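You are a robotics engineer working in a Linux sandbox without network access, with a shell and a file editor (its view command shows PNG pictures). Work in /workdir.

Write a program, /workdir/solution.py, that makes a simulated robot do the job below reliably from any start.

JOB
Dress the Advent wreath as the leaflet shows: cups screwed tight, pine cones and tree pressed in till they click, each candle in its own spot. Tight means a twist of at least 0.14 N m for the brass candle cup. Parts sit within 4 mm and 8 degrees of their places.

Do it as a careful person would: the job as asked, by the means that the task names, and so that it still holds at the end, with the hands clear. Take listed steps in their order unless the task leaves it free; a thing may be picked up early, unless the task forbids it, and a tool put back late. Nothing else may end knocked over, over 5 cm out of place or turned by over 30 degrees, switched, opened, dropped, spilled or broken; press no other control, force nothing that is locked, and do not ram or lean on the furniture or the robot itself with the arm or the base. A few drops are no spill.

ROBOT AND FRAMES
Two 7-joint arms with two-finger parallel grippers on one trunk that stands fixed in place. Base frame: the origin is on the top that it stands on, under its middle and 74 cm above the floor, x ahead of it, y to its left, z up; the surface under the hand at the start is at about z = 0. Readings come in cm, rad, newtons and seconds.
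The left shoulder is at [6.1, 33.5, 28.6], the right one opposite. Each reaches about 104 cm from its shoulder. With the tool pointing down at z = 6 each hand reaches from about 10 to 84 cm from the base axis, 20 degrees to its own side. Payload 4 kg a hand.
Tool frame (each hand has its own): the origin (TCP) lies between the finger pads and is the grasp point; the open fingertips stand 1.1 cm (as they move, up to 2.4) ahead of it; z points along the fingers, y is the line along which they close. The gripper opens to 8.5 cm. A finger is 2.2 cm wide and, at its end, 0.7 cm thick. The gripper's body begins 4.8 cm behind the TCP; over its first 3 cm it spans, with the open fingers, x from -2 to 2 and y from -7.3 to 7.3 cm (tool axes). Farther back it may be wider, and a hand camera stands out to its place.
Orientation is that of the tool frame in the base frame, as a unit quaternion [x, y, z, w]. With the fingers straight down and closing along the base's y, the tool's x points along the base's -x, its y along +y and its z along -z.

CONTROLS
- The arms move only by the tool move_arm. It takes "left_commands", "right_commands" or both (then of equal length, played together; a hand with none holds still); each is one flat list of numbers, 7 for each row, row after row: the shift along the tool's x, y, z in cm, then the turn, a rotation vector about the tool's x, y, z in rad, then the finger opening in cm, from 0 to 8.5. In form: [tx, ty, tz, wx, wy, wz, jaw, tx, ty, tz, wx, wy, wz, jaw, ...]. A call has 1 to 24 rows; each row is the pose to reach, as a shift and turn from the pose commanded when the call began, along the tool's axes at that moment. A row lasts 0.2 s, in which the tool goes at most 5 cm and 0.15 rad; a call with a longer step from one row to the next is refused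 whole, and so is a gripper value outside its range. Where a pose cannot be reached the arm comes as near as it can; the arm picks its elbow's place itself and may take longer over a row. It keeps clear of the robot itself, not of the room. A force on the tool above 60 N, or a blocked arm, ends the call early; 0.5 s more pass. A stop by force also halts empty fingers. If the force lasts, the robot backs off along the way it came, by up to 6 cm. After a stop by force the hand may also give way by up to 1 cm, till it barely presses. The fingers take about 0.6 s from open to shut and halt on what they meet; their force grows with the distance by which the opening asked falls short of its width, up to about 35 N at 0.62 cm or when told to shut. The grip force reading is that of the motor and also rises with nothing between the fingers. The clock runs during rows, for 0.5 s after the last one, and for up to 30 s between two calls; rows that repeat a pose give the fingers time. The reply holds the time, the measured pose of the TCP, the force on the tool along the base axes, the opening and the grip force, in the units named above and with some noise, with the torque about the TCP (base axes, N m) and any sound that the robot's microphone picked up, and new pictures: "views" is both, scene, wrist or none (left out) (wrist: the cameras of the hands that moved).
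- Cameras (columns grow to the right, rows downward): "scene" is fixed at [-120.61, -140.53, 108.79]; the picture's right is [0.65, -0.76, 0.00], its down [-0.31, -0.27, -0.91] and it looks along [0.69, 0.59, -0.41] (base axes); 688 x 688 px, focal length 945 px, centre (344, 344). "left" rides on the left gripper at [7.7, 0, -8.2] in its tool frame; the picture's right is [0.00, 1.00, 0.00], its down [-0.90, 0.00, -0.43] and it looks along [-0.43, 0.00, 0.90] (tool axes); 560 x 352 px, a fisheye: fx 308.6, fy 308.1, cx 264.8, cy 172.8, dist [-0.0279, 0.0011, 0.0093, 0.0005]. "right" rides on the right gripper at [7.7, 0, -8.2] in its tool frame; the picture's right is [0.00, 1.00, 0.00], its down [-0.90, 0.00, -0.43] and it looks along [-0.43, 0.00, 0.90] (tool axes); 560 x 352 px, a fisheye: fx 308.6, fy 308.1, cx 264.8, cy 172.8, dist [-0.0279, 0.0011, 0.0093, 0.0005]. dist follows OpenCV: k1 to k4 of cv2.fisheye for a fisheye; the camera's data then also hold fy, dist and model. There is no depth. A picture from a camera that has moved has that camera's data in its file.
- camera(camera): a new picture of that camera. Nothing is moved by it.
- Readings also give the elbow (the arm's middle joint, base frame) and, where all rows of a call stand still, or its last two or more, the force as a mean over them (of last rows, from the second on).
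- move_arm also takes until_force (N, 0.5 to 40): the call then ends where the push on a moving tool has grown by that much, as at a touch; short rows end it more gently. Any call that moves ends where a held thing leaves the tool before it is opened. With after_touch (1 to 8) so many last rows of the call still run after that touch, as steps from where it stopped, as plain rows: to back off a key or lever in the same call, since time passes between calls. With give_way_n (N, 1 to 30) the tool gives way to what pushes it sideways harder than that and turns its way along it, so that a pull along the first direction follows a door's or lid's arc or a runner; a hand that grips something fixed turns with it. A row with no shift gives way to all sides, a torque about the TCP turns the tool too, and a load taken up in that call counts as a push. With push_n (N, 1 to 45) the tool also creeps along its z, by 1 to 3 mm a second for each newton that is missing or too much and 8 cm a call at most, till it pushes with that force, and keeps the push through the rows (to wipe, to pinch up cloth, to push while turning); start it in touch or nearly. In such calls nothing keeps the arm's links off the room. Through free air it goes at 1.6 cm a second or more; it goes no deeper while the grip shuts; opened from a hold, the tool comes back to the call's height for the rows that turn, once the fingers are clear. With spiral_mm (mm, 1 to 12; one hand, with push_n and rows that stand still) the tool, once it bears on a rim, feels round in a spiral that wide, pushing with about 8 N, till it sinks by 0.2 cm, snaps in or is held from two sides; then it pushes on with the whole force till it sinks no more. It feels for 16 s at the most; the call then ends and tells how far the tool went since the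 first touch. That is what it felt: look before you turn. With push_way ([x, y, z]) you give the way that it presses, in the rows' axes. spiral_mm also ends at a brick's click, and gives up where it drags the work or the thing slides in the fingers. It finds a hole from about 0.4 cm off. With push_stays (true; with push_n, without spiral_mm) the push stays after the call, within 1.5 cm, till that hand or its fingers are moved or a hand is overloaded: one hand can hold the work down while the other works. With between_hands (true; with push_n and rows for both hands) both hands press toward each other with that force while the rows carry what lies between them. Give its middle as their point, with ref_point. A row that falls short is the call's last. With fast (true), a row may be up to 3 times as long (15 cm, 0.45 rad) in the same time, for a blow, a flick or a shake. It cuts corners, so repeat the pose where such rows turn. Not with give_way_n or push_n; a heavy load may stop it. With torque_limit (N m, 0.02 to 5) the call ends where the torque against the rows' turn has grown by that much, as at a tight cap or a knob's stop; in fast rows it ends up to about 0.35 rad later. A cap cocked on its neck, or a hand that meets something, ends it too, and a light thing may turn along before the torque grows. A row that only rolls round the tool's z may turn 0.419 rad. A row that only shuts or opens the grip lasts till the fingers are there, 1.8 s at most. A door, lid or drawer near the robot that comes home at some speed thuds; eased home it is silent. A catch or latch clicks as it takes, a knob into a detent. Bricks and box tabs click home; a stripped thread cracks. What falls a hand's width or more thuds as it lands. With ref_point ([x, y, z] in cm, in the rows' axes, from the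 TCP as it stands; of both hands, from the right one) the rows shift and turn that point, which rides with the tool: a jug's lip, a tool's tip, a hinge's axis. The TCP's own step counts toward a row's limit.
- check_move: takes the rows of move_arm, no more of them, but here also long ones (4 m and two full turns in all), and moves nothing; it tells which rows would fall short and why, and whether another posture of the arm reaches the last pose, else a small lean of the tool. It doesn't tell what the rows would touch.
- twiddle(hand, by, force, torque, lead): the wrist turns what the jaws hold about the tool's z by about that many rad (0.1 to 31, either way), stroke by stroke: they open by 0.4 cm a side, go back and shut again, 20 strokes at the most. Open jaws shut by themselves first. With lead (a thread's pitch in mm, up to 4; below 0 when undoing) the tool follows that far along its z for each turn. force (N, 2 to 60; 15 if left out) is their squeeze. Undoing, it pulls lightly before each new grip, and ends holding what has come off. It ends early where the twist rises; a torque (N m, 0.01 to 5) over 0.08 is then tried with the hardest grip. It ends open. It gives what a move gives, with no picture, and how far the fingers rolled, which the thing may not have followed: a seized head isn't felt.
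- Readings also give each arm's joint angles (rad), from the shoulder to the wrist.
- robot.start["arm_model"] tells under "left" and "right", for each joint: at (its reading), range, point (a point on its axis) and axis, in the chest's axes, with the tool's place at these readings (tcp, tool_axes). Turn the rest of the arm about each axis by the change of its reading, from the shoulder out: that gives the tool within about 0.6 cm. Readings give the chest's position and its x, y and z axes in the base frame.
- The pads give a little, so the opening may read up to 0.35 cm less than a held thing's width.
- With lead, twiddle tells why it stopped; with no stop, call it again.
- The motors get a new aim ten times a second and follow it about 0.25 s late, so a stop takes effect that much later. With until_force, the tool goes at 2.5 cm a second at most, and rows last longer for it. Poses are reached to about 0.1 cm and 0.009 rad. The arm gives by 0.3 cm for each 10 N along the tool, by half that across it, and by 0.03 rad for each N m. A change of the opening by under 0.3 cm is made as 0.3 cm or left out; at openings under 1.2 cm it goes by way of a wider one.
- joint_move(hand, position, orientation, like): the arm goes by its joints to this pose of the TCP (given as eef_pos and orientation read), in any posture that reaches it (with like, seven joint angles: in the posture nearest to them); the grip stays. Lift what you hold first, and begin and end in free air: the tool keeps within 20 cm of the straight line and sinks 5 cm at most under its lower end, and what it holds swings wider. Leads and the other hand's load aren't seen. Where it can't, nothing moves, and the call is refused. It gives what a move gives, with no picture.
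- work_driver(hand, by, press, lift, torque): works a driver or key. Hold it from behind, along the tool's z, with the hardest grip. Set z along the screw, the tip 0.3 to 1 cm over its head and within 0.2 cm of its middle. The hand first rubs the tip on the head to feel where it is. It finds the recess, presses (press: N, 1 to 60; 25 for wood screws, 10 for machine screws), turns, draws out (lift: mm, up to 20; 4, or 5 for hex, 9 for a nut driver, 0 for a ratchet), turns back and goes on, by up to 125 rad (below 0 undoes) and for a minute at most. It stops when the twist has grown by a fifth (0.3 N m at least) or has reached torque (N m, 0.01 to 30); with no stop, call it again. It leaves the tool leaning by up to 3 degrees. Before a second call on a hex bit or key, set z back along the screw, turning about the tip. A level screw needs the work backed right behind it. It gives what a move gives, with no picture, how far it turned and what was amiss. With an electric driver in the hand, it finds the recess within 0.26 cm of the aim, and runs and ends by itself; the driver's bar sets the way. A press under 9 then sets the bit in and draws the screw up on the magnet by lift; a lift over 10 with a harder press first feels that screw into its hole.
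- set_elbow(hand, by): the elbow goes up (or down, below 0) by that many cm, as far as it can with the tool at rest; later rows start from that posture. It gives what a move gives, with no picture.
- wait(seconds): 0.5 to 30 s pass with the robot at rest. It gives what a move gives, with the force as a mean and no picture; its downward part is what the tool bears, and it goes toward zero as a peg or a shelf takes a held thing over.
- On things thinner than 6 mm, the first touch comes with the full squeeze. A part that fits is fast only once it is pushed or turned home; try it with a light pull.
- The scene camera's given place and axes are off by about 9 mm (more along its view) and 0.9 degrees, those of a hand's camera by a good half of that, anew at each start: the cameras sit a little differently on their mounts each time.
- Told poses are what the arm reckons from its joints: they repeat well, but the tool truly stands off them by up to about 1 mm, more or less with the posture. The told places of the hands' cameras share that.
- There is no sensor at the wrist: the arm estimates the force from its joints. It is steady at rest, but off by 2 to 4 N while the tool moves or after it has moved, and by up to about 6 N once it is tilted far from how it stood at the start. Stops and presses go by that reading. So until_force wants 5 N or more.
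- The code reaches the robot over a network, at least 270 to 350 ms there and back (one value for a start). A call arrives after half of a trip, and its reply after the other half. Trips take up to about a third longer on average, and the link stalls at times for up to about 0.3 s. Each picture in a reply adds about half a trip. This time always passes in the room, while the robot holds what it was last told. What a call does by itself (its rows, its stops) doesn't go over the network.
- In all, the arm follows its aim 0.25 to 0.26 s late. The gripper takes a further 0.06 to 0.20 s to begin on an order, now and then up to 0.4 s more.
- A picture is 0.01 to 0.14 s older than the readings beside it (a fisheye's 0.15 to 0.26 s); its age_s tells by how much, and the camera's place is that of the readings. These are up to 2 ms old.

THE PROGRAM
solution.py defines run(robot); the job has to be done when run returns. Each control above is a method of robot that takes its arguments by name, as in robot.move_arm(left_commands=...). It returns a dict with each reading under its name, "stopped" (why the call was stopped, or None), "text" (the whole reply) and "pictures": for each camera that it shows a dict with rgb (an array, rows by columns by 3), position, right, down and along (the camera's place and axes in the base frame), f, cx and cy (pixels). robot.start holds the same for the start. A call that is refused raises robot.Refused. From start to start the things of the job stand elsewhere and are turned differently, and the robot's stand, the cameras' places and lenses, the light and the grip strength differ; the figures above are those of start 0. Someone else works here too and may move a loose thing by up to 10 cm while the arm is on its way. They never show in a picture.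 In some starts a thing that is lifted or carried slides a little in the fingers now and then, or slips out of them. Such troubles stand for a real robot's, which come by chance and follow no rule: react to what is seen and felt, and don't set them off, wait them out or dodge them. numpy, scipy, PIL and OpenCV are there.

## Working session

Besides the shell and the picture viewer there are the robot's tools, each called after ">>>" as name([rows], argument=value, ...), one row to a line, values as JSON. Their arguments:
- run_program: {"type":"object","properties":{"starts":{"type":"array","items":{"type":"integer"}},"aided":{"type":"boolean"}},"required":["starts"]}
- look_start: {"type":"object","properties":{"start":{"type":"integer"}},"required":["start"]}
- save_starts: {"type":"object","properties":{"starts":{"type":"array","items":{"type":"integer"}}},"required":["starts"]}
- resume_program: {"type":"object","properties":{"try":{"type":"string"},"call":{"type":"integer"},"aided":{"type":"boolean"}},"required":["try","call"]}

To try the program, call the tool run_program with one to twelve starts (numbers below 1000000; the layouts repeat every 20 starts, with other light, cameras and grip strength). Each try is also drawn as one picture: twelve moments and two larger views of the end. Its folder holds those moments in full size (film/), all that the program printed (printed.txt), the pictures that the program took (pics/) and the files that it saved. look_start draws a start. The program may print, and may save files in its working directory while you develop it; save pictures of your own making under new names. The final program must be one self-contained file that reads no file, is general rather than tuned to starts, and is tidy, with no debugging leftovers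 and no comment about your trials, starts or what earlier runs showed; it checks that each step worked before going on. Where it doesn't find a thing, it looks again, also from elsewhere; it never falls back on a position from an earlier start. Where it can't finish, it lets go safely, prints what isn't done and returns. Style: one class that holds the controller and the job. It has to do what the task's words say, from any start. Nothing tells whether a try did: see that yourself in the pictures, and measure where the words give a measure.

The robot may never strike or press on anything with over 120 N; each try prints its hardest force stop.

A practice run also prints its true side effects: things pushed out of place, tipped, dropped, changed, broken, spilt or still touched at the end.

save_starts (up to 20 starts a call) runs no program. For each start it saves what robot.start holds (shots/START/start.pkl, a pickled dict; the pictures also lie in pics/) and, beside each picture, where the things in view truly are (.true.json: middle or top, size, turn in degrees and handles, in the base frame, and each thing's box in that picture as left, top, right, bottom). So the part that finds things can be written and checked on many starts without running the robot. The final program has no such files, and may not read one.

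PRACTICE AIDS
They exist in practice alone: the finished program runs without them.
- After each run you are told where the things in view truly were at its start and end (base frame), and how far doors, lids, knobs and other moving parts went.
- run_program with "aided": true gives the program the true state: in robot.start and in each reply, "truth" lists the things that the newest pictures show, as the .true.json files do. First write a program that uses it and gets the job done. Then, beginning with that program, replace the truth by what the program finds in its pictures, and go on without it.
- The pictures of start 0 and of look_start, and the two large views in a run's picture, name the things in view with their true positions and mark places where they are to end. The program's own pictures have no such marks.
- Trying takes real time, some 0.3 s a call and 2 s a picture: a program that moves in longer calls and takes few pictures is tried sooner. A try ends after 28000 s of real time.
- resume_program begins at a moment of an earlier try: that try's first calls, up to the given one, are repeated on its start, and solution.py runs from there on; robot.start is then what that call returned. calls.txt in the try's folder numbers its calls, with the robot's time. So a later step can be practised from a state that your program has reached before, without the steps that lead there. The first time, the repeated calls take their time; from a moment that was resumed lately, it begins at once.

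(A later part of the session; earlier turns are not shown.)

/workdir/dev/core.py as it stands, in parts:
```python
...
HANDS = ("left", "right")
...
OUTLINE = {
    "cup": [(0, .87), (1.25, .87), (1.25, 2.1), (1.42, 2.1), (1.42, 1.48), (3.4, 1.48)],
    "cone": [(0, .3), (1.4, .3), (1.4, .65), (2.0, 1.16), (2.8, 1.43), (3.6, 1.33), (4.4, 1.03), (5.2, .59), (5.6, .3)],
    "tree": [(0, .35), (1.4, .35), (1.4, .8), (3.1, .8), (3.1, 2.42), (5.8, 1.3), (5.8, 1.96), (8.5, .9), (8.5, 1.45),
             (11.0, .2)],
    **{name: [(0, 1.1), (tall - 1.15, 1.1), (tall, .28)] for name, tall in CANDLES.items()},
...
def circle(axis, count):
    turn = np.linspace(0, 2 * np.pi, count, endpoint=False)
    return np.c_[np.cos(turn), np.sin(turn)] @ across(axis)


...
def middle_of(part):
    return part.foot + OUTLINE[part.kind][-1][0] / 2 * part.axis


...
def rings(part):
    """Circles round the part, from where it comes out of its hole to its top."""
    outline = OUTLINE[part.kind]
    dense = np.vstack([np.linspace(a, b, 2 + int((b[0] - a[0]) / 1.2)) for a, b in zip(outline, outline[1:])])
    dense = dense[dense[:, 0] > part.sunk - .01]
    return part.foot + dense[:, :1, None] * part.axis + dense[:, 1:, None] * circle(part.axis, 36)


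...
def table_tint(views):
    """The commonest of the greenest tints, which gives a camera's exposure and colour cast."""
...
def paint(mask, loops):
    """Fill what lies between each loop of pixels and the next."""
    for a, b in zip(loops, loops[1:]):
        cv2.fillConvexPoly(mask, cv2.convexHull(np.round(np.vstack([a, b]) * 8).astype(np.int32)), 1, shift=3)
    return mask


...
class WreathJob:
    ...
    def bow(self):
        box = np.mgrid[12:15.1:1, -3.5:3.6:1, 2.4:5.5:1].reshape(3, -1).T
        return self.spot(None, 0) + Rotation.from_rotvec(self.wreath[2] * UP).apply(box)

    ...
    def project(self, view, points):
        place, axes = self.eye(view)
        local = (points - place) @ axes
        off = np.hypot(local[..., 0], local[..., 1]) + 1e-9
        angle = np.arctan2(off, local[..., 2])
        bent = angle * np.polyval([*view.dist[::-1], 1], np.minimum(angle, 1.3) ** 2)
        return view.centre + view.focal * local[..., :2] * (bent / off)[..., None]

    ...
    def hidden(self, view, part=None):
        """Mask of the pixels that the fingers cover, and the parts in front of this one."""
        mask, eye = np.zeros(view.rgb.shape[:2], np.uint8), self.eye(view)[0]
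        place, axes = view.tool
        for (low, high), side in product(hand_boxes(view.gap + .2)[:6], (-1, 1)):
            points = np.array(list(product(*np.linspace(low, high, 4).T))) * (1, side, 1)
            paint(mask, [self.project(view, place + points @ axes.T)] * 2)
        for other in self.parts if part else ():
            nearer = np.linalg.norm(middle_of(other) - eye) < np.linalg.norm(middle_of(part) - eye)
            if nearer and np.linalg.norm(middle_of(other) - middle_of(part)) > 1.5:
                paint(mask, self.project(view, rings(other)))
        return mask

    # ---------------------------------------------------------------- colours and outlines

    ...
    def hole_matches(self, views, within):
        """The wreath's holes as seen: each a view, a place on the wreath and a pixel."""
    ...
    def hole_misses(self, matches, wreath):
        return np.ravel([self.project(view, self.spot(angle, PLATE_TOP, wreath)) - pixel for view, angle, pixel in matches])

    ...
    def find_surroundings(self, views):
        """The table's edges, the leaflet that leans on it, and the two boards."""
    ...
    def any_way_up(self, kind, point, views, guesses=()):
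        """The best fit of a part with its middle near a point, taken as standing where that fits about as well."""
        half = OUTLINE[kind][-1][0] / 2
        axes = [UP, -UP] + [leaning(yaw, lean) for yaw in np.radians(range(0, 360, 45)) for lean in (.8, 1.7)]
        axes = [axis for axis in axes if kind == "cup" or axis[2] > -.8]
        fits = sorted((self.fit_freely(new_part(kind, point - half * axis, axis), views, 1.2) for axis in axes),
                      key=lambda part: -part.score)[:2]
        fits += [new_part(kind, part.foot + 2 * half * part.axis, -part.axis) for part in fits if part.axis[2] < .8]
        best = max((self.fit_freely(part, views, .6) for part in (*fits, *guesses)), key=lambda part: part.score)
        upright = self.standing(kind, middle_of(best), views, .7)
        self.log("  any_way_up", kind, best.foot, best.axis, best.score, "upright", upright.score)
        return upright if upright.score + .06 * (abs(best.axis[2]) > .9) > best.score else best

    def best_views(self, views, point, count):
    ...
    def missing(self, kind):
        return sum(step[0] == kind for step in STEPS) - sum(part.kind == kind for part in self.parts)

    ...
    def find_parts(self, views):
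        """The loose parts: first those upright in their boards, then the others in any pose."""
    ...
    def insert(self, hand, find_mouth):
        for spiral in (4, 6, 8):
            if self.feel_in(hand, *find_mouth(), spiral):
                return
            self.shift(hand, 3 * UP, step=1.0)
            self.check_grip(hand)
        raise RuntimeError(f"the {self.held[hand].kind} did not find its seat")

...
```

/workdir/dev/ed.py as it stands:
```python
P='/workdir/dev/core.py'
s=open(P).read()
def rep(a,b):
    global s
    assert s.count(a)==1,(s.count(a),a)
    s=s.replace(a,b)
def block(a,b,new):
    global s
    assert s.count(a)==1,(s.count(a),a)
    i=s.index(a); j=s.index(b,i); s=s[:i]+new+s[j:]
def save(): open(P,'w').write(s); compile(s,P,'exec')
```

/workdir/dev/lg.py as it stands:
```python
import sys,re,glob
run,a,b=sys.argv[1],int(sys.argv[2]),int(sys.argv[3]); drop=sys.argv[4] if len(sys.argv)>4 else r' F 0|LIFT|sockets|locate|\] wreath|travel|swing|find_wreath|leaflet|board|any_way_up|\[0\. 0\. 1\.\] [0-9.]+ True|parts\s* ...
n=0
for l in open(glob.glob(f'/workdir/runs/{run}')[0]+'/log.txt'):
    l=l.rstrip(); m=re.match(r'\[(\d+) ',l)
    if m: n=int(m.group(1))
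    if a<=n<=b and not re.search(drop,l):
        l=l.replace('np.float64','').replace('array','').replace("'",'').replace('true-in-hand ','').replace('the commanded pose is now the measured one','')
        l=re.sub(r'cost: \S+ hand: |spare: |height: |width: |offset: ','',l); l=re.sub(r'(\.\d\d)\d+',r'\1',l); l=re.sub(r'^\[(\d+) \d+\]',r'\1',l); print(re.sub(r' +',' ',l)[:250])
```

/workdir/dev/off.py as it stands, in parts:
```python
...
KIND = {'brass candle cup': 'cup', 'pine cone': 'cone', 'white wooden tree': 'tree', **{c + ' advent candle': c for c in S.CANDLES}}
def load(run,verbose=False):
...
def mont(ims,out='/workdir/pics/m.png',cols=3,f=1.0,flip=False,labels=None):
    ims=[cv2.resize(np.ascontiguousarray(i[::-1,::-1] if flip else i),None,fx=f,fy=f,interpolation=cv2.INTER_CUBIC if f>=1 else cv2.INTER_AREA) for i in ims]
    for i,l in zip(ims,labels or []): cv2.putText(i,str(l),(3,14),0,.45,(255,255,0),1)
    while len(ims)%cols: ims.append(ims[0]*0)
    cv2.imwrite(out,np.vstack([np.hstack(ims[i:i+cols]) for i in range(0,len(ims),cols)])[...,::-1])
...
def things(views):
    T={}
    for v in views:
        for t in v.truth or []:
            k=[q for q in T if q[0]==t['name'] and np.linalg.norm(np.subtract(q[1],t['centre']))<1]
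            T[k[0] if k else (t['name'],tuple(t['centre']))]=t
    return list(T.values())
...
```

```bash
cd /workdir && python3 dev/lg.py 029_start311 255 300; grep -h "ELBOW\|DRIFT" runs/029_*/log.txt | cut -c1-150
```

```text
263 gripped 2.75 at [39.28 32.95 10.14 0. 0. ]
273 view 48 sight_seat:1286 err [ 0.04 0.06 -0.04] tilt 1 vs 0 gap 2.75
273 held tree 0.41 [0.04 0.08 0.01] [-0. -0.01 -1. ]
275 view 49 feel_in:1304 err [ 0.03 0.05 -0.05] tilt 1 vs 0 gap 2.75
275 held tree 0.48 [0.04 0.09 0.03] [-0. -0.01 -1. ]
277 touch [35.13 6.26 1.13] [35.13 6.19 2.4 ] [-0.1, 0.1, 2.1]
278 press 17 {} [35.27 6.09 10.82] [-2.3, 0.5, 15.8]
286 press 20 {} [35.28 5.97 14.39] [-1.7, 1.1, 20.1]
 STOP 287 move_arm stopped in row 2 (left hand): the force on the tool passed its limit at 60 N (the readings are from after the stop); 
 HEARD 287 snap
287 press 30 {} [35.28 5.98 14.38] [-1.2, -0.6, 0.9] snap
289 STEP (cone, 90)
289 ways pick 1.9
289 plan cone [ 39.41 -17.92 0.4 ] [0. 0. 1.] {right, 3.1, 2.86, risk: 0.0, [-0.0, 0.0, 4.54, 1.57, 0.0], 1.8, merit: 1.85, goal: (([34.83, -1.01, 1. ]), (0.78), 0)}
   ELBOW 1 joint_move right [23.7, -54.21, 60.39] [-0.831, 0.73, -1.567, 1.695, 0.735, 1.477, 2.321]
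   ELBOW 2 move_arm right [22.12, -52.8, 61.99] [-0.84, 0.667, -1.621, 1.546, 0.668, 1.618, 2.388]
[428 1168] DRIFT before 0.02 after 0.34 right [ 0.26  0.3   0.    2.13 -0.01  0.88  0.14]
   ELBOW 1 move_arm right [25.08, -50.4, 61.8] [-0.696, 0.675, -1.45, 1.592, 0.674, 1.478, 2.349]
   ELBOW 2 joint_move right [25.08, -50.4, 61.8] [-0.696, 0.675, -1.45, 1.592, 0.674, 1.478, 2.349]
   ELBOW 3 move_arm right [23.89, -49.51, 62.9] [-0.698, 0.632, -1.482, 1.477, 0.628, 1.592, 2.398]
   ELBOW 1 move_arm right [20.1, -55.5, 61.19] [2.091, -0.698, 1.356, 1.676, 0.681, 1.625, 2.389]
   ELBOW 2 joint_move right [20.1, -55.5, 61.19] [2.091, -0.698, 1.356, 1.676, 0.681, 1.625, 2.389]
   ELBOW 3 move_arm right [20.0, -55.39, 61.39] [2.091, -0.693, 1.351, 1.663, 0.675, 1.639, 2.393]
[103 234] DRIFT before 0.17 after 0.36 right [ 1.29  0.    0.    1.79  0.09  1.4  -2.05]
[76 156] DRIFT before 0.22 after 0.38 left [ 0.76  0.01  0.    1.77 -0.    1.36  2.03]
   ELBOW 1 move_arm right [22.9, -51.4, 62.48] [-0.784, 0.649, -1.511, 1.585, 0.649, 1.522, 2.395]
   ELBOW 2 joint_move right [22.9, -51.4, 62.48] [-0.785, 0.649, -1.511, 1.585, 0.649, 1.522, 2.395]
   ELBOW 3 move_arm right [22.21, -50.9, 63.09] [-0.785, 0.627, -1.529, 1.518, 0.625, 1.587, 2.421]
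[644 1666] DRIFT before 0.13 after 0.33 left [ 1.01  0.02  0.    1.77 -0.09  1.39  2.05]
```

```bash
cd /workdir && python3 dev/lg.py 029_start319 425 600 | head -70; python3 dev/lg.py 029_start319 780 835
```

```text
426 touch [35.03 14.01 2.2 ] [35.04 14.02 2.4 ] [1.3, 0.1, 1.4]
 STOP 427 move_arm stopped in row 2 (right hand): it sank and bears again, or is held from two sides; 
 HEARD 427 snap
427 press 10 {spiral_mm: 4} [35.06 14.35 5.46] [1.7, 0.2, 2.3] snap
430 STEP (red, 45)
453 examined red [20.83 9.46 -0.98] [ 0.06 -0.29 0.96] 0.27
453 ways drag -8.0
453 drag red [21.14 7.52 6.27] [-1. 0. 0.]
475 examined red [22.02 10.76 5.27] [-0.2 -0.79 -0.57] 0.25
475 ways drag -8.0
475 drag red [21.91 10.13 6.17] [-1. 0. 0.]
497 examined red [22.02 10.74 5.38] [-0.2 -0.78 -0.59] 0.25
497 ways drag -8.0
497 drag red [21.89 10.11 6.27] [-1. 0. 0.]
519 examined red [22.03 10.76 5.37] [-0.2 -0.78 -0.59] 0.26
519 ways drag -8.0
519 drag red [21.9 10.12 6.26] [-1. 0. 0.]
541 examined red [22.04 10.48 5.06] [-0.24 -0.52 -0.82] 0.26
541 ways drag -8.0
541 drag red [21.54 9.73 5.69] [-1. 0. 0.]
563 examined red [20.23 7.61 -0.83] [0.29 0.43 0.85] 0.29
563 ways drag -8.0
563 drag red [22.32 10.62 5.72] [-0.5 0.87 0. ]
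587 examined red [20.23 7.55 -0.7 ] [0.29 0.44 0.85] 0.31
587 ways drag -8.0
587 drag red [22.3 10.62 5.83] [-0.5 0.87 0. ]
594 TROUBLE the red could not be brought into a pose to work from
 green [24.42 39.55 0.2 ] [0. 0. 1.] 0.44 False
 red [48.85 33.61 0. ] [0. 0. 1.] 0.37 False
 pink [31.91 31.47 0.2 ] [0. 0. 1.] 0.37 False
 cream [24. 32.06 0.2 ] [0. 0. 1.] 0.30 False
817 STEP (red, 45)
```

```bash
cd /workdir && grep -H -A2 "passed its limit" runs/*/log.txt runs/*/printed.txt | cut -c1-190 | sed 's/(the readings.*//' | head -40; echo; grep -h "press [0-9]* {}.*snap" runs/*/log.txt | awk '{print $4}' | sort | uniq -c; python3 dev/lg.py 029_start319 60 100 'travel|swing|F 0|LIFT|locate|view' | head -50
```

```text
runs/010_start10/log.txt:   STOP 261 move_arm stopped in row 6 (right hand): the force on the tool passed its limit at 60 N 
runs/010_start10/log.txt:[261 786] press 35 {} [34.74 13.87  0.34] [1.0, -1.4, -1.4]  stopped in row 6 (right hand): the force on the tool passed its limit at 60 N 
runs/010_start10/log.txt:   STOP 262 move_arm stopped in row 6 (right hand): the force on the tool passed its limit at 60 N 
runs/010_start10/log.txt:[262 788] press 45 {} [34.83 14.    0.41] [2.6, 0.1, 0.3]  stopped in row 6 (right hand): the force on the tool passed its limit at 60 N 
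runs/010_start10/log.txt-[265 791] plan red [32.3  37.4   0.25] [0. 0. 1.] (np.float64(2.6875064004340605), 'left', array([32.3 , 37.4 ,  6.15,  0.79,  0.  ]))
runs/010_start10/log.txt-[265 791] travel right [ 29.   -33.02  30.     0.    -0.35] height 30.0 score 1.8
--
runs/010_start6/log.txt:   STOP 239 move_arm stopped in row 6 (right hand): the force on the tool passed its limit at 60 N 
runs/010_start6/log.txt:[239 752] press 25 {} [26.27  5.29  0.38] [0.7, -0.2, 1.6] snap stopped in row 6 (right hand): the force on the tool passed its limit at 60 N 
runs/010_start6/log.txt-[242 755] plan cone [ 36.4 -36.2   0.4] [0. 0. 1.] (np.float64(1.7931366657612504), 'right', array([ 36.4, -36.2,   4.9,   0. ,   0. ]))
runs/010_start6/log.txt-[242 755] travel right [ 36.4 -36.2  11.9   0.    0. ] height 11.9 score 1.8
--
runs/011_start119/log.txt:   STOP 158 move_arm stopped in row 7 (right hand): the force on the tool passed its limit at 60 N 
runs/011_start119/log.txt:[158 291] trouble the right hand did not get to its place (stopped in row 7 (right hand): the force on the tool passed its limit at 60 N 
runs/011_start119/log.txt-[158 291] travel right [ 72.56 -14.84  15.09   2.09  -0.1 ] height 25.86 score -1.2
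runs/011_start119/log.txt-   STOP 159 move_arm stopped in row 20 (right hand): the arm was blocked; the commanded pose is now the measured one
--
runs/014_start47/log.txt:   STOP 147 move_arm stopped in row 5 (right hand): the force on the tool passed its limit at 74 N 
runs/014_start47/log.txt-[147 395] TROUBLE the left hand did not get to its place
runs/014_start47/log.txt-[148 396] swing right [ 29. -33.  30.   0.   0.]
--
runs/014_start47/log.txt:   STOP 182 move_arm stopped in row 5 (right hand): the force on the tool passed its limit at 75 N 
runs/014_start47/log.txt-[182 466] TROUBLE the left hand did not get to its place
runs/014_start47/log.txt-[183 467] travel right [ 29.   -33.    30.     0.    -0.35] height 30.0 score 1.8
--
runs/014_start47/log.txt:   STOP 218 move_arm stopped in row 5 (right hand): the force on the tool passed its limit at 78 N 
runs/014_start47/log.txt-[218 537] TROUBLE the left hand did not get to its place
runs/014_start47/log.txt-[219 538] travel right [ 29.   -33.    30.     0.    -0.35] height 30.0 score 1.8
--
runs/014_start47/log.txt:   STOP 255 move_arm stopped in row 5 (right hand): the force on the tool passed its limit at 76 N 
runs/014_start47/log.txt-[255 610] TROUBLE the left hand did not get to its place
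runs/014_start47/log.txt-[256 611] travel right [ 29.   -33.    30.     0.    -0.35] height 30.0 score 1.8
--
runs/014_start47/log.txt:   STOP 291 move_arm stopped in row 5 (left hand): the force on the tool passed its limit at 81 N 
runs/014_start47/log.txt-[291 678] TROUBLE the left hand did not get to its place
runs/014_start47/log.txt-[292 680] travel right [ 29.   -33.    30.     0.    -0.35] height 30.0 score 1.8
--
runs/014_start47/log.txt:   STOP 327 move_arm stopped in row 5 (right hand): the force on the tool passed its limit at 78 N 
runs/014_start47/log.txt-[327 749] TROUBLE the left hand did not get to its place
runs/014_start47/log.txt-[328 750] travel right [ 29.   -33.    30.     0.    -0.35] height 30.0 score 1.8

     87 17
     15 20
     59 25
      2 30
65 calibrate right 25 [ 0.45 0.02 -0.1 0. 0. -0. 34.52 6.88 3.09] rms 0.21
93 calibrate left 25 [-0.03 -0.52 -0.21 -0. 0. 0. 34.48 6.87 3.07] rms 0.19
93 wreath 23 score 0.0 twist [0. 0. 0.] holes [-0.16 0.06 0.01] [34.32 6.93 3.08]
93 leaflet [51.33 31.97 -0. ] 0.80 bounds ((73.0), (-55.0), (68.0))
93 board [33.92 39.7 -0.05] 0.84
93 board [ 29.01 -25.01 0.03] 0.83
93 sockets
93 any_way_up tree [40.38 35.09 0.41] [ 0.02 -0.02 1. ] 0.37 upright 0.37
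93 any_way_up tree [51.49 47.47 4.1 ] [0.56 0.5 0.66] 0.18 upright 0
93 any_way_up tree [67.68 6.74 7.67] [-0.05 -0.96 -0.28] 0.13 upright 0
93 any_way_up red [49.2 33.7 -0.01] [-0.1 0. 1. ] 0.41 upright 0.36
93 any_way_up red [21.9 10.85 5.31] [-0.28 -0.76 -0.58] 0.39 upright 0.13
93 any_way_up red [20.91 5.04 3.48] [0.27 0.56 0.78] 0.38 upright 0.1
93 any_way_up pink [32.07 31.94 0.15] [-0.03 -0.06 1. ] 0.32 upright 0.37
93 any_way_up green [24.4 39.48 9.62] [ 0.01 0.05 -1. ] 0.36 upright 0.45
93 any_way_up green [24.48 39.96 0.25] [-0.01 -0.05 1. ] 0.37 upright 0.44
93 any_way_up cream [23.92 32.29 0.41] [ 0.01 -0.03 1. ] 0.32 upright 0.37
93 any_way_up cream [ 35.14 -37.91 1.1 ] [-1. -0.04 0. ] 0.18 upright 0.02
93 any_way_up cream [42.43 34.47 -0.75] [-0.16 0.04 0.99] 0.14 upright 0.05
93 parts
 cup [ 27.81 -24.41 1.8 ] [0. 0. 1.] 0.60 True
 cup [ 27.56 -16.92 1.8 ] [0. 0. 1.] 0.55 True
 cup [ 19.8 -24.67 1.8 ] [0. 0. 1.] 0.54 True
 cone [ 36.51 -31.59 0.4 ] [0. 0. 1.] 0.52 True
 cone [ 28.03 -31.89 0.4 ] [0. 0. 1.] 0.51 True
 cone [ 36.29 -24.1 0.4 ] [0. 0. 1.] 0.50 True
 cone [ 36.03 -16.6 0.4 ] [0. 0. 1.] 0.48 True
 cup [ 19.56 -17.14 1.8 ] [0. 0. 1.] 0.47 True
 green [24.43 39.59 0.2 ] [0. 0. 1.] 0.45 False
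 red [21.9 10.85 5.31] [-0.28 -0.76 -0.58] 0.39 False
 cream [23.98 32.04 0.2 ] [0. 0. 1.] 0.37 False
 tree [40.46 35. 0.4 ] [0. 0. 1.] 0.37 False
 pink [31.87 31.52 0.2 ] [0. 0. 1.] 0.37 False
93 STEP (cup, 45)
93 ways pick 2.7
93 plan cup [ 27.56 -16.92 1.8 ] [0. 0. 1.] {right, 2.6, 2.96, risk: 0.05, [-0.0, 0.0, 4.13, 1.05, 0.0], 1.8, merit: 2.74, goal: (([28.91, 2.18, 3.6 ]), (1.04), 0)}
```

```bash
cd /workdir && cat > /tmp/b1.py <<'E'
import sys; sys.path.insert(0,'/workdir/dev')
from off import *
J,V=load('029_start319'); H=[v for v in V if v.tag.startswith('survey')][:12]
w=[v for v in V if v.call>93][0]; J.wreath=w.wreath
for h in HANDS: J.table[h]=table_tint([v for v in H if v.hand==h]); print(h,J.table[h])
ims=[]
for v in [H[0],H[2],H[4],H[5],H[10],[v for v in V if v.call>430][1]]:
    im=v.rgb.copy()
    for q in J.project(v,J.bow()): cv2.circle(im,tuple(np.round(q).astype(int)),0,(0,255,255),-1)
    ims.append(im)
mont(ims,cols=2,f=1.3)
E
python3 /tmp/b1.py
```

```text
left [ 4.86 -0.07  0.11]
right [ 4.98 -0.07  0.1 ]
```

View /workdir/pics/m.png

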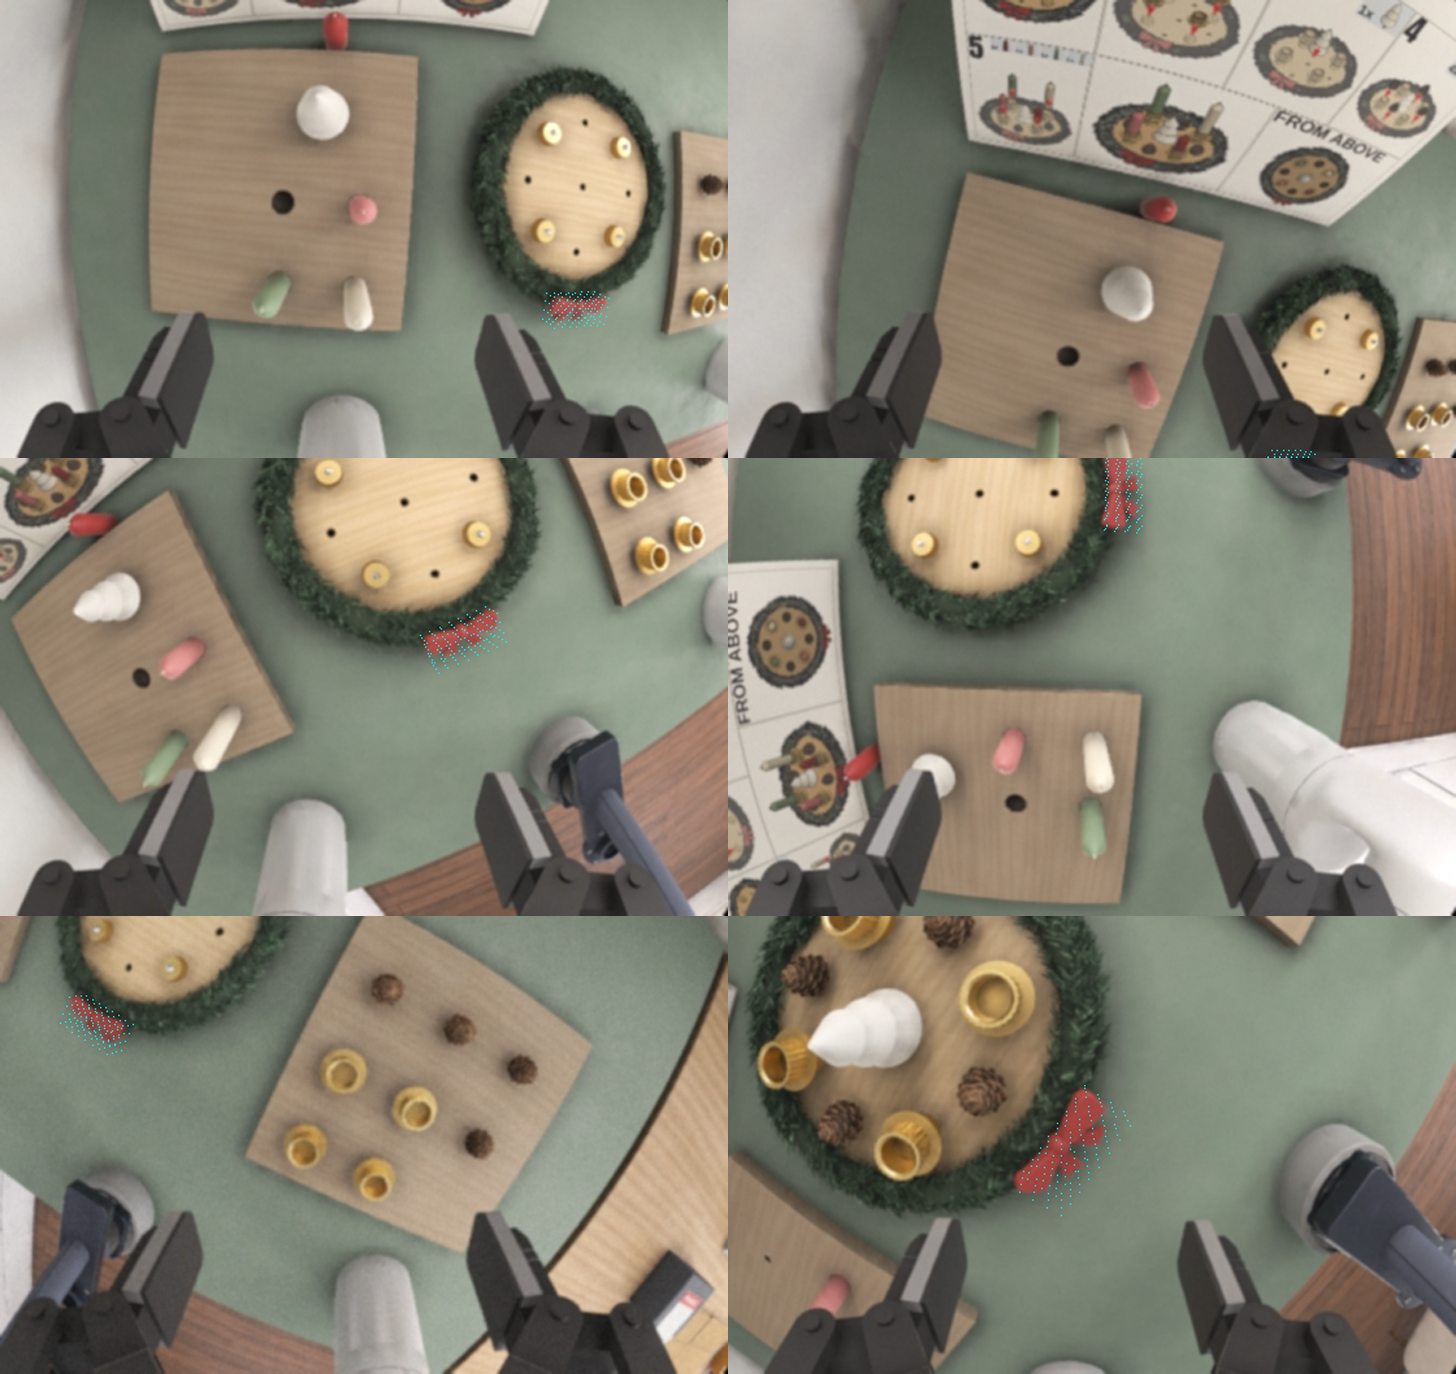

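```bash
cd /workdir && python3 - <<'E'
import sys; sys.path.insert(0,'dev')
from ed import *
rep('''"""Mask of the pixels that the fingers cover, and the parts in front of this one."""''','''"""Mask of the pixels that the fingers cover, the parts in front of this one, and the bow if it looks alike."""''')
rep('''                paint(mask, self.project(view, rings(other)))
        return mask''','''                paint(mask, self.project(view, rings(other)))
        if part and part.kind in ("red", "pink"):
            paint(mask, [self.project(view, self.bow())] * 2)
        return mask''')
rep('''        return upright if upright.score + .06 * (abs(best.axis[2]) > .9) > best.score else best
''','''        if upright.score + .06 * (abs(best.axis[2]) > .9) <= best.score:
            return best
        upright.score = max(upright.score, best.score)
        return upright
''')
save()
E
python3 dev/lg.py 029_start319 817 1010 'travel|swing|F 0|LIFT|plan|STOP|HEARD|press|ways|gripped' | cut -c1-110
cat > /tmp/s1.py <<'E'
import sys; sys.path.insert(0,'/workdir/dev')
from off import *
from multiprocessing import Pool
def one(run):
    out=[]
    J,V=load(run); SV=[v for v in V if v.tag.startswith('survey')]
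    for k in range(0,len(SV)-11,12):
        H=SV[k:k+12]; nxt=[v for v in V if v.call>H[-1].call and not v.tag.startswith('calib')]
        if not nxt: continue
        w=nxt[0]; J.wreath=w.wreath
        for h in HANDS: J.table[h]=table_tint([v for v in H if v.hand==h])
        J.parts=[NS(**p) for p in w.parts if p['step']]
        J.find_surroundings(H); J.find_parts(H); T=things(H); bad=[]
        for p in J.parts:
            if p.step: continue
            e=min((np.linalg.norm(np.array(t['centre'])-middle_of(p)) for t in T if KIND.get(t['name'])==p.kind),default=99)
            if e>.6: bad.append((p.kind,middle_of(p),round(e,1),round(p.score,2)))
        out.append(f"{run[-12:]} {k//12} missing {[q for q in OUTLINE if J.missing(q)]} minscore {min((p.score for p in J.parts if not p.step),default=9):.2f} {bad}")
    return '\n'.join(out)
if __name__=='__main__':
    for r in Pool(2).imap(one,sorted(sum((glob.glob(f'/workdir/runs/{a}*') for a in sys.argv[1:]),[]))): print(r,flush=True)
E
time python3 /tmp/s1.py 029
```

```text
817 find_wreath [34.92 6.84 3.05] 0.74
817 wreath 0 score 0.42 twist [-0.59 0.02 0.03] holes [0. 0. 0.] [34.33 6.86 3.07]
817 leaflet [51.7 32.39 -0. ] 0.79 bounds ((73.0), (-55.0), (68.0))
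817 board [ 29.14 -25.05 0.02] 0.90
817 board [33.96 39.68 -0.05] 0.85
817 sockets [40.64 34.84 1.8 ] [ 36.21 -24.14 1.8 ] [ 36.01 -16.65 1.8 ] [ 36.49 -31.63 1.8 ] [ 28.05 -31.93 1
817 any_way_up red [49.14 33.64 0.07] [-0.08 0. 1. ] 0.38 upright 0.37
817 any_way_up red [21.87 11.06 5.41] [-0.17 -0.92 -0.36] 0.34 upright 0.12
817 any_way_up red [21.96 10.77 5.29] [-0.28 -0.73 -0.62] 0.37 upright 0.12
817 any_way_up pink [32.24 32.05 0.16] [-0.04 -0.08 1. ] 0.35 upright 0.37
817 any_way_up green [24.41 39.46 9.7 ] [-0.01 0.04 -1. ] 0.36 upright 0.44
817 any_way_up cream [24.07 32.42 0.35] [-0.01 -0.04 1. ] 0.29 upright 0.3
817 any_way_up cream [ 33.56 -37.92 1.12] [-1. -0.04 -0. ] 0.17 upright 0.05
817 any_way_up cream [22.38 53.05 4.13] [ 0.23 -0.66 0.72] 0.19 upright 0.06
817 parts
 green [24.42 39.55 0.2 ] [0. 0. 1.] 0.44 False
 red [48.85 33.61 0. ] [0. 0. 1.] 0.37 False
 pink [31.91 31.47 0.2 ] [0. 0. 1.] 0.37 False
 cream [24. 32.06 0.2 ] [0. 0. 1.] 0.30 False
817 STEP (red, 45)
836 any_way_up red [48.78 33.91 -0.13] [-0. -0.02 1. ] 0.52 upright 0.51
836 examined red [48.76 33.82 0. ] [0. 0. 1.] 0.51
840 locate red 0.46 [ 0.01 -0.02]
842 locate red 0.4 [-0.02 -0.07]
851 view 145 sight_seat:1286 err [ 0.02 0. -0.03] tilt 1 vs 0 gap 2.16
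851 held red 0.59 [-0.12 0.06 0.02] [ 0.02 -0.01 -1. ]
851 wreath 0 score 0.59 twist [ 0.29 -0.08 -0.01] holes [0. 0. 0.] [34.62 6.78 3.06]
853 view 146 feel_in:1304 err [ 0.02 -0.07 -0.04] tilt 1 vs 0 gap 2.16
853 held red 0.54 [-0.16 0.03 -0.05] [ 0.03 -0.01 -1. ]
858 touch [29.11 2.1 5.03] [29.13 2.13 7. ] [-0.7, 1.2, 1.8]
862 wreath 0 score 0.59 twist [-0.02 0.01 0. ] holes [0. 0. 0.] [34.61 6.79 3.06]
862 home red 0.64 [-0.01 -0. -0.08 0.01 0. 0. ]
862 STEP (pink, 315)
878 any_way_up pink [31.86 31.39 0.14] [ 0. -0. 1.] 0.56 upright 0.56
878 examined pink [31.87 31.38 0.2 ] [0. 0. 1.] 0.56
883 locate pink 0.59 [ 0.03 -0.01]
885 locate pink 0.52 [-0.06 0.01]
899 view 153 sight_seat:1286 err [ 0.01 -0.02 -0.02] tilt 0 vs 1 gap 2.16
899 held pink 0.57 [-0.09 -0.01 0. ] [ 0.02 0. -1. ]
899 wreath 0 score 0.6 twist [-0.16 0. 0. ] holes [0. 0. 0.] [34.45 6.79 3.06]
901 view 154 feel_in:1304 err [0.01 0.01 0.01] tilt 0 vs 1 gap 2.16
901 held pink 0.57 [-0.11 -0. -0.03] [ 0.02 0. -1. ]
906 touch [29.72 12.29 5.02] [29.79 12.28 7. ] [-0.4, 0.5, 1.1]
910 wreath 0 score 0.59 twist [-0. -0. -0.] holes [0. 0. 0.] [34.45 6.79 3.06]
910 home pink 0.66 [-0. -0.01 0.03 0. 0. 0. ]
910 STEP (green, 225)
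926 any_way_up green [24.24 39.27 0.16] [ 0. -0. 1.] 0.5 upright 0.5
926 examined green [24.25 39.26 0.2 ] [0. 0. 1.] 0.5
931 locate green 0.48 [-0.01 -0.04]
933 locate green 0.42 [-0.08 -0.08]
948 view 161 sight_seat:1286 err [ 0.1 -0.04 -0.09] tilt 0 vs 0 gap 2.19
948 held green 0.38 [-0.01 -0.02 0.02] [-0.26 0. -0.97]
948 wreath 0 score 0.58 twist [-0.01 0.09 0. ] holes [0. 0. 0.] [34.44 6.88 3.06]
950 view 162 feel_in:1304 err [ 0.1 -0.09 -0.07] tilt 0 vs 0 gap 2.19
950 held green 0.4 [-0.11 -0.08 -0.03] [-0.25 0.01 -0.97]
954 touch [39.86 11.57 4.99] [39.93 11.53 7. ] [-0.7, 1.6, 1.0]
958 wreath 0 score 0.57 twist [-0.01 -0. -0. ] holes [0. 0. 0.] [34.43 6.87 3.06]
958 home green 0.55 [-0. -0.01 0.05 -0. 0. 0. ]
958 STEP (cream, 135)
973 any_way_up cream [23.83 31.83 0.24] [ 0. -0. 1.] 0.42 upright 0.42
973 examined cream [23.86 31.79 0.2 ] [0. 0. 1.] 0.42
978 locate cream 0.48 [-0.06 -0. ]
980 locate cream 0.4 [ 0.06 -0.01]
994 view 169 sight_seat:1286 err [ 0.04 -0.05 -0.04] tilt 1 vs 1 gap 2.16
994 held cream 0.4 [-0.09 -0.03 -0.05] [-0.25 0. -0.97]
994 wreath 0 score 0.56 twist [ 0.14 0.02 -0. ] holes [0. 0. 0.] [34.56 6.89 3.06]
996 view 170 feel_in:1304 err [ 0.02 -0.04 -0.04] tilt 1 vs 1 gap 2.16
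996 held cream 0.37 [-0.1 0.01 -0.04] [-0.25 0. -0.97]
998 touch [39.24 1.43 4.98] [39.21 1.39 7. ] [1.7, 0.7, 3.1]
1002 wreath 0 score 0.56 twist [ 0.01 -0.02 0. ] holes [0. 0. 0.] [34.57 6.87 3.06]
1002 home cream 0.28 [-0.01 -0. 0.11 -0.01 -0. 0. ]
029_start300 0 missing [] minscore 0.48 []
029_start301 0 missing [] minscore 0.48 []
029_start302 0 missing [] minscore 0.45 []
029_start303 0 missing [] minscore 0.39 []
029_start303 1 missing [] minscore 0.36 []
029_start304 0 missing [] minscore 0.46 []
029_start305 0 missing [] minscore 0.46 []
029_start311 0 missing [] minscore 0.53 []
029_start312 0 missing [] minscore 0.38 []
029_start314 0 missing [] minscore 0.49 []
029_start316 0 missing [] minscore 0.49 []
029_start317 0 missing [] minscore 0.34 []
029_start317 1 missing [] minscore 0.32 []
029_start319 0 missing [] minscore 0.36 []
029_start319 1 missing [] minscore 0.37 []
029_start319 2 missing [] minscore 0.30 []
real	1m47.220s
user	3m8.513s
sys	0m0.555s
```

```bash
cd /workdir && cat > /tmp/s2.py <<'E'
import sys; sys.path.insert(0,'/workdir/dev')
from off import *
np.set_printoptions(precision=1)
for run in sys.argv[1:]:
    J,V=load(run); H=[v for v in V if v.tag.startswith('survey')][:12]; C=[v for v in V if v.tag.startswith('calib')]
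    J.wreath=[v for v in V if v.call>C[-1].call][0].wreath
    m=J.hole_matches(C,1.5); J.wreath=least_squares(lambda x:J.hole_misses(m,x),J.wreath).x
    print(run, *[J.hole_misses(mm,J.wreath).reshape(-1,2).mean(0) if (mm:=J.hole_matches([v],1.5)) else '-' for v in H])
E
python3 /tmp/s2.py 022_start56 022_start58 022_start59 029_start300 029_start301 029_start303 029_start311 029_start317 029_start319; grep -h calibrate runs/029*/log.txt | cut -c1-120
```

```text
[64 137] calibrate right 25 [-0.15 -0.01 -1.03 -0.01  0.    0.   33.74  6.97  3.11] rms 0.19
[92 191] calibrate left 25 [ 0.96 -0.36 -0.3  -0.01  0.    0.   33.81  7.02  3.12] rms 0.16
[63 135] calibrate right 25 [ 0.63 -0.01  1.61 -0.01 -0.   -0.   34.5   6.06  3.18] rms 0.19
[91 188] calibrate left 25 [-0.37  0.1  -0.35 -0.   -0.01 -0.   34.54  6.02  3.17] rms 0.15
[64 137] calibrate right 25 [-0.53  0.06 -0.34 -0.01  0.    0.01 35.6  11.45  3.14] rms 0.18
[92 191] calibrate left 25 [-0.49  0.28 -0.22 -0.01  0.    0.   35.51 11.41  3.14] rms 0.16
[64 135] calibrate right 25 [ 0.07 -0.15 -0.27 -0.    0.01  0.   33.59  7.01  3.08] rms 0.16
[92 188] calibrate left 25 [-0.34  0.29 -0.08  0.01  0.01  0.01 33.61  6.92  3.1 ] rms 0.15
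[65 136] calibrate right 25 [-0.07  0.29  1.18 -0.    0.   -0.   35.2   7.51  3.13] rms 0.19
[93 189] calibrate left 25 [-0.07 -0.41 -0.19 -0.   -0.   -0.   35.26  7.58  3.13] rms 0.2
[63 132] calibrate right 25 [-0.21  0.16 -0.13  0.01 -0.   -0.   35.54 11.13  3.1 ] rms 0.16
[91 184] calibrate left 25 [ 0.5  -0.4   0.26 -0.01 -0.01 -0.01 35.52 11.08  3.09] rms 0.17
[65 133] calibrate right 25 [ 0.18  0.14 -0.64 -0.01 -0.   -0.   35.27  6.32  3.11] rms 0.17
[93 185] calibrate left 25 [-0.22 -0.25 -0.06 -0.    0.    0.   35.32  6.32  3.11] rms 0.11
[64 134] calibrate right 25 [ 0.27 -0.38  0.29  0.    0.01  0.   35.53 11.5   3.15] rms 0.16
[92 187] calibrate left 25 [ 0.16 -0.09  0.13 -0.01  0.   -0.   35.49 11.5   3.15] rms 0.19
[65 132] calibrate right 25 [ 0.23  0.7   0.52 -0.   -0.   -0.   27.74 11.19  3.14] rms 0.14
[94 185] calibrate left 25 [ 0.04  0.18  0.45 -0.01  0.01  0.   27.71 11.21  3.14] rms 0.12
[65 133] calibrate right 25 [ 0.62  0.21  1.16 -0.   -0.   -0.   30.75 11.95  3.13] rms 0.16
[93 186] calibrate left 25 [ 0.26  0.19  0.09 -0.01 -0.   -0.   30.74 11.97  3.13] rms 0.19
[64 129] calibrate right 25 [-0.13 -0.26  0.2   0.    0.01  0.01 30.47 -3.52  3.13] rms 0.15
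[93 181] calibrate left 25 [-0.26  0.54 -0.27 -0.01  0.    0.   30.5  -3.54  3.15] rms 0.18
[65 134] calibrate right 25 [ 0.45  0.02 -0.1   0.    0.   -0.   34.52  6.88  3.09] rms 0.21
[93 187] calibrate left 25 [-0.03 -0.52 -0.21 -0.    0.    0.   34.48  6.87  3.07] rms 0.19Traceback (most recent call last):
  File "/tmp/s2.py", line 5, in <module>
    J,V=load(run); H=[v for v in V if v.tag.startswith('survey')][:12]; C=[v for v in V if v.tag.startswith('calib')]
        ~~~~^^^^^
  File "/workdir/dev/off.py", line 20, in load
    J.table={h:table_tint([v for v in V[:16] if v.hand==h][:6 if V[1].hand=='left' else 2]) for h in HANDS}
                                                                 ~^^^
IndexError: list index out of range
```

```bash
cd /workdir && ls -la runs/022*/log.pkl | awk '{print $5,$9}'; for r in 022_start58 022_start59 022_start50 029_start300 029_start301 029_start303 029_start311 029_start317 029_start319; do python3 /tmp/s2.py $r 2>&1 | tail -1; done
```

```text
315 runs/022_start44/log.pkl
315 runs/022_start46/log.pkl
315 runs/022_start50/log.pkl
315 runs/022_start54/log.pkl
315 runs/022_start56/log.pkl
315 runs/022_start57/log.pkl
315 runs/022_start58/log.pkl
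315 runs/022_start59/log.pkl
IndexError: list index out of range
IndexError: list index out of range
IndexError: list index out of range
029_start300 [-0.7  0.9] - [-0.9  0.5] [-0.3  0.7] [0.1 1.1] [ 0.2 -0.5] [-0.6 -0.1] - - [-0.2 -0.3] [-0.1 -0.1] -
029_start301 [-0.3 -0.5] [ 0.3 -0.3] [-0.  -0.8] [0.1 0. ] [-0.1  0.1] [-0.3  0.3] [-0.6 -1.9] - - [-0.3 -1. ] [ 1.  -1.4] -
029_start303 [-0.9  2.3] [-2.6  0.7] [-1.9  2.3] [-1.6  0.8] [0.1 0.8] [ 0.8 -0.6] [0.6 2.4] - - [1.4 1.6] [-0.6  1.5] -
029_start311 [-0.4  0.3] [-0.5 -0.3] [-0.9  0.1] [-0.3  0. ] [-0.3  0.9] [ 0.2 -0.3] - - - [ 0.3 -0. ] [ 0.1 -0.1] -
029_start317 [-0.5  0.7] - - [-0.6  0.2] [-0.2 -0. ] - [1.1 1.5] - - [1.5 0.5] [-0.6  0.9] [-0.5 -0.4]
029_start319 [ 1.3 -2.6] - [ 2.7 -2.7] [ 1.7 -1.4] [-0.6 -0.8] [-1.1  0.7] - - - [-0.2 -0.9] [ 0.4 -0.8] -
```

```bash
cd /workdir && ls -la runs/01[2-9]*/log.pkl | awk '$5>10000{print $9}' | cut -d/ -f2 | tr '\n' ' '; for r in $(ls -la runs/01[2-3]*/log.pkl | awk '$5>10000{print $9}' | cut -d/ -f2 | tail -10); do python3 /tmp/s2.py $r 2>&1 | tail -1; done; sed -n 1,24p runs/029_start319/calls.txt | tr '\n' ';'
```

```text
012_start20 012_start31 012_start32 012_start35 013_start24 013_start34 013_start37 015_start56 012_start20 [-0.  -0.8] - [ 0.4 -1. ] [ 0.4 -0.2] [-0.3 -0. ] [-0.4 -0. ] [-0.7 -0.5] - - [-0.5 -0.3] [-0.5 -0.4] -
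012_start31 [-0.4 -0.8] [ 0.8 -0.3] [-0.6 -0.8] [ 0.2 -0.5] [-0.3 -0.3] [-0.4  0.1] - - - [-0.4 -0.2] [-0.9 -0. ] -
012_start32 [ 0.1 -1.1] [ 1.7 -0.2] [ 0.7 -1.3] [ 0.9 -0.4] [-0.1 -0.2] [-0.6 -0.1] - - - - - -
012_start35 [-0.2  0.7] - - [-0.3  0.6] [0.  0.3] [ 0.8 -1.3] [0.2 1.1] - - [0.8 0.8] [-0.9  0.9] -
013_start24 [-0.6  1.4] [-1.8  0.8] [-1.8  1.7] [-1.2  0.4] [0.7 0. ] [ 0.4 -0.4] - - - [-0.3  0.5] [-0.3  0.4] -
013_start34 [-1.1  1.9] [-1.8  0.7] - [-1.7  0.8] [-0.8  0.5] [0.6 0.1] - - - [0.1 0.5] [-0.3  0.3] -
013_start37 - - - [-0.7 -0.1] [-0.1  0.3] - [0.  1.1] - - [0.3 0.7] [-0.5  0.5] [-0.5 -0.7]
1 1.1 s move_arm;2 9.2 s joint_move;3 10.2 s move_arm;4 18.3 s joint_move;5 19.4 s move_arm;6 21.1 s joint_move;7 22.9 s joint_move;8 23.9 s move_arm;9 24.9 s move_arm;10 26.1 s joint_move;11 26.5 s camera;12 30.9 s joint_move;13 31.3 s camera;14 35.8 s joint_move;15 36.2 s camera;16 38.3 s joint_move;17 40.3 s joint_move;18 40.7 s camera;19 43.0 s joint_move;20 43.4 s camera;21 47.2 s joint_move;22 50.8 s joint_move;23 51.2 s camera;24 52.4 s move_arm;
```

```bash
cd /workdir; cat > /tmp/s3.py <<'E'
import sys; sys.path.insert(0,'/workdir/dev')
from off import *
np.set_printoptions(precision=3)
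for run in sys.argv[1:]:
  J,V=load(run); H=[v for v in V if v.tag.startswith('survey')][:12]; C=[v for v in V if v.tag.startswith('calib')]
  w0=[v for v in V if v.call>C[-1].call][0].wreath; M=dict(J.mount)
  for hand in HANDS:
    J.wreath=w0
    views=[v for v in H+C if v.hand==hand]; m=J.hole_matches(views,1.5); f0,c0,d0=views[0].focal.copy(),views[0].centre.copy(),views[0].dist.copy()
    out=[]
    for free in ((0,0,0,0),(1,0,0,0),(1,1,1,0),(1,1,1,1)):
        def misses(x):
            J.mount[hand]=x[:6]; e=x[9:]*free
            for v in views: v.focal=f0*(1+e[0]); v.centre=c0+e[1:3]; v.dist=d0+(e[3],0,0,0)
            return np.r_[J.hole_misses(m,x[6:9]),x[:3]/2,x[3:6]/.04,x[9:]/(.1,30,30,.1)]
        fit=least_squares(misses,np.r_[M[hand],w0,0,0,0,0],loss='soft_l1',f_scale=.5,x_scale='jac')
        out.append(f'{np.std(fit.fun):.2f}')
        if free==(1,1,1,0): x=fit.x
    print(run[-3:],hand[0],*out,x[:6],x[9:12],'k1',fit.x[12].round(3))
E
python3 /tmp/s3.py 029_start300 029_start301 029_start303 029_start311 029_start317 029_start319 013_start24
```

```text
300 l 0.21 0.20 0.20 0.20 [ 1.03  -0.382 -0.332 -0.014 -0.     0.005] [ 0.002 -0.572  0.543] k1 0.003
300 r 0.18 0.18 0.18 0.17 [-0.145 -0.02  -1.016 -0.011  0.004  0.003] [-0.     0.981 -1.164] k1 -0.002
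301 l 0.14 0.14 0.14 0.14 [-0.36   0.109 -0.371 -0.002 -0.003 -0.006] [0.001 0.71  0.481] k1 0.001
301 r 0.20 0.20 0.20 0.18 [ 0.651 -0.004  1.638 -0.01  -0.012  0.004] [-0.001 -1.579 -0.008] k1 -0.007
303 l 0.16 0.16 0.16 0.16 [-0.275  0.288 -0.079  0.015  0.003  0.017] [-0.    -0.302 -0.394] k1 -0.001
303 r 0.15 0.15 0.15 0.14 [ 0.008 -0.138 -0.26  -0.001  0.007 -0.008] [-0.    -0.957 -0.49 ] k1 -0.005
311 l 0.19 0.18 0.17 0.17 [-0.184 -0.235 -0.109 -0.004  0.001  0.005] [ 0.002 -0.497 -0.078] k1 0.0
311 r 0.16 0.16 0.16 0.16 [ 0.162  0.139 -0.646 -0.008 -0.001 -0.004] [ 0.    -0.226  0.058] k1 -0.002
317 l 0.19 0.18 0.18 0.17 [-0.237  0.567 -0.305 -0.001  0.007  0.004] [ 0.002  1.492 -1.654] k1 -0.004
317 r 0.18 0.17 0.17 0.16 [-0.181 -0.228  0.131  0.004  0.011 -0.001] [ 0.003 -0.833 -0.32 ] k1 -0.003
319 l 0.20 0.20 0.19 0.19 [-0.126 -0.49  -0.189  0.001  0.001 -0.009] [-0.001 -2.089 -0.856] k1 -0.005
319 r 0.20 0.20 0.20 0.19 [ 0.48   0.058 -0.179  0.001 -0.004  0.001] [ 0.003 -0.801  0.557] k1 -0.005
t24 l 0.16 0.16 0.16 0.15 [ 0.337  0.542 -1.331 -0.     0.002  0.011] [0.002 0.322 0.12 ] k1 0.004
t24 r 0.16 0.15 0.15 0.15 [ 0.105 -0.212 -0.085 -0.003 -0.006 -0.003] [-0.002  0.054 -2.366] k1 -0.003
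```

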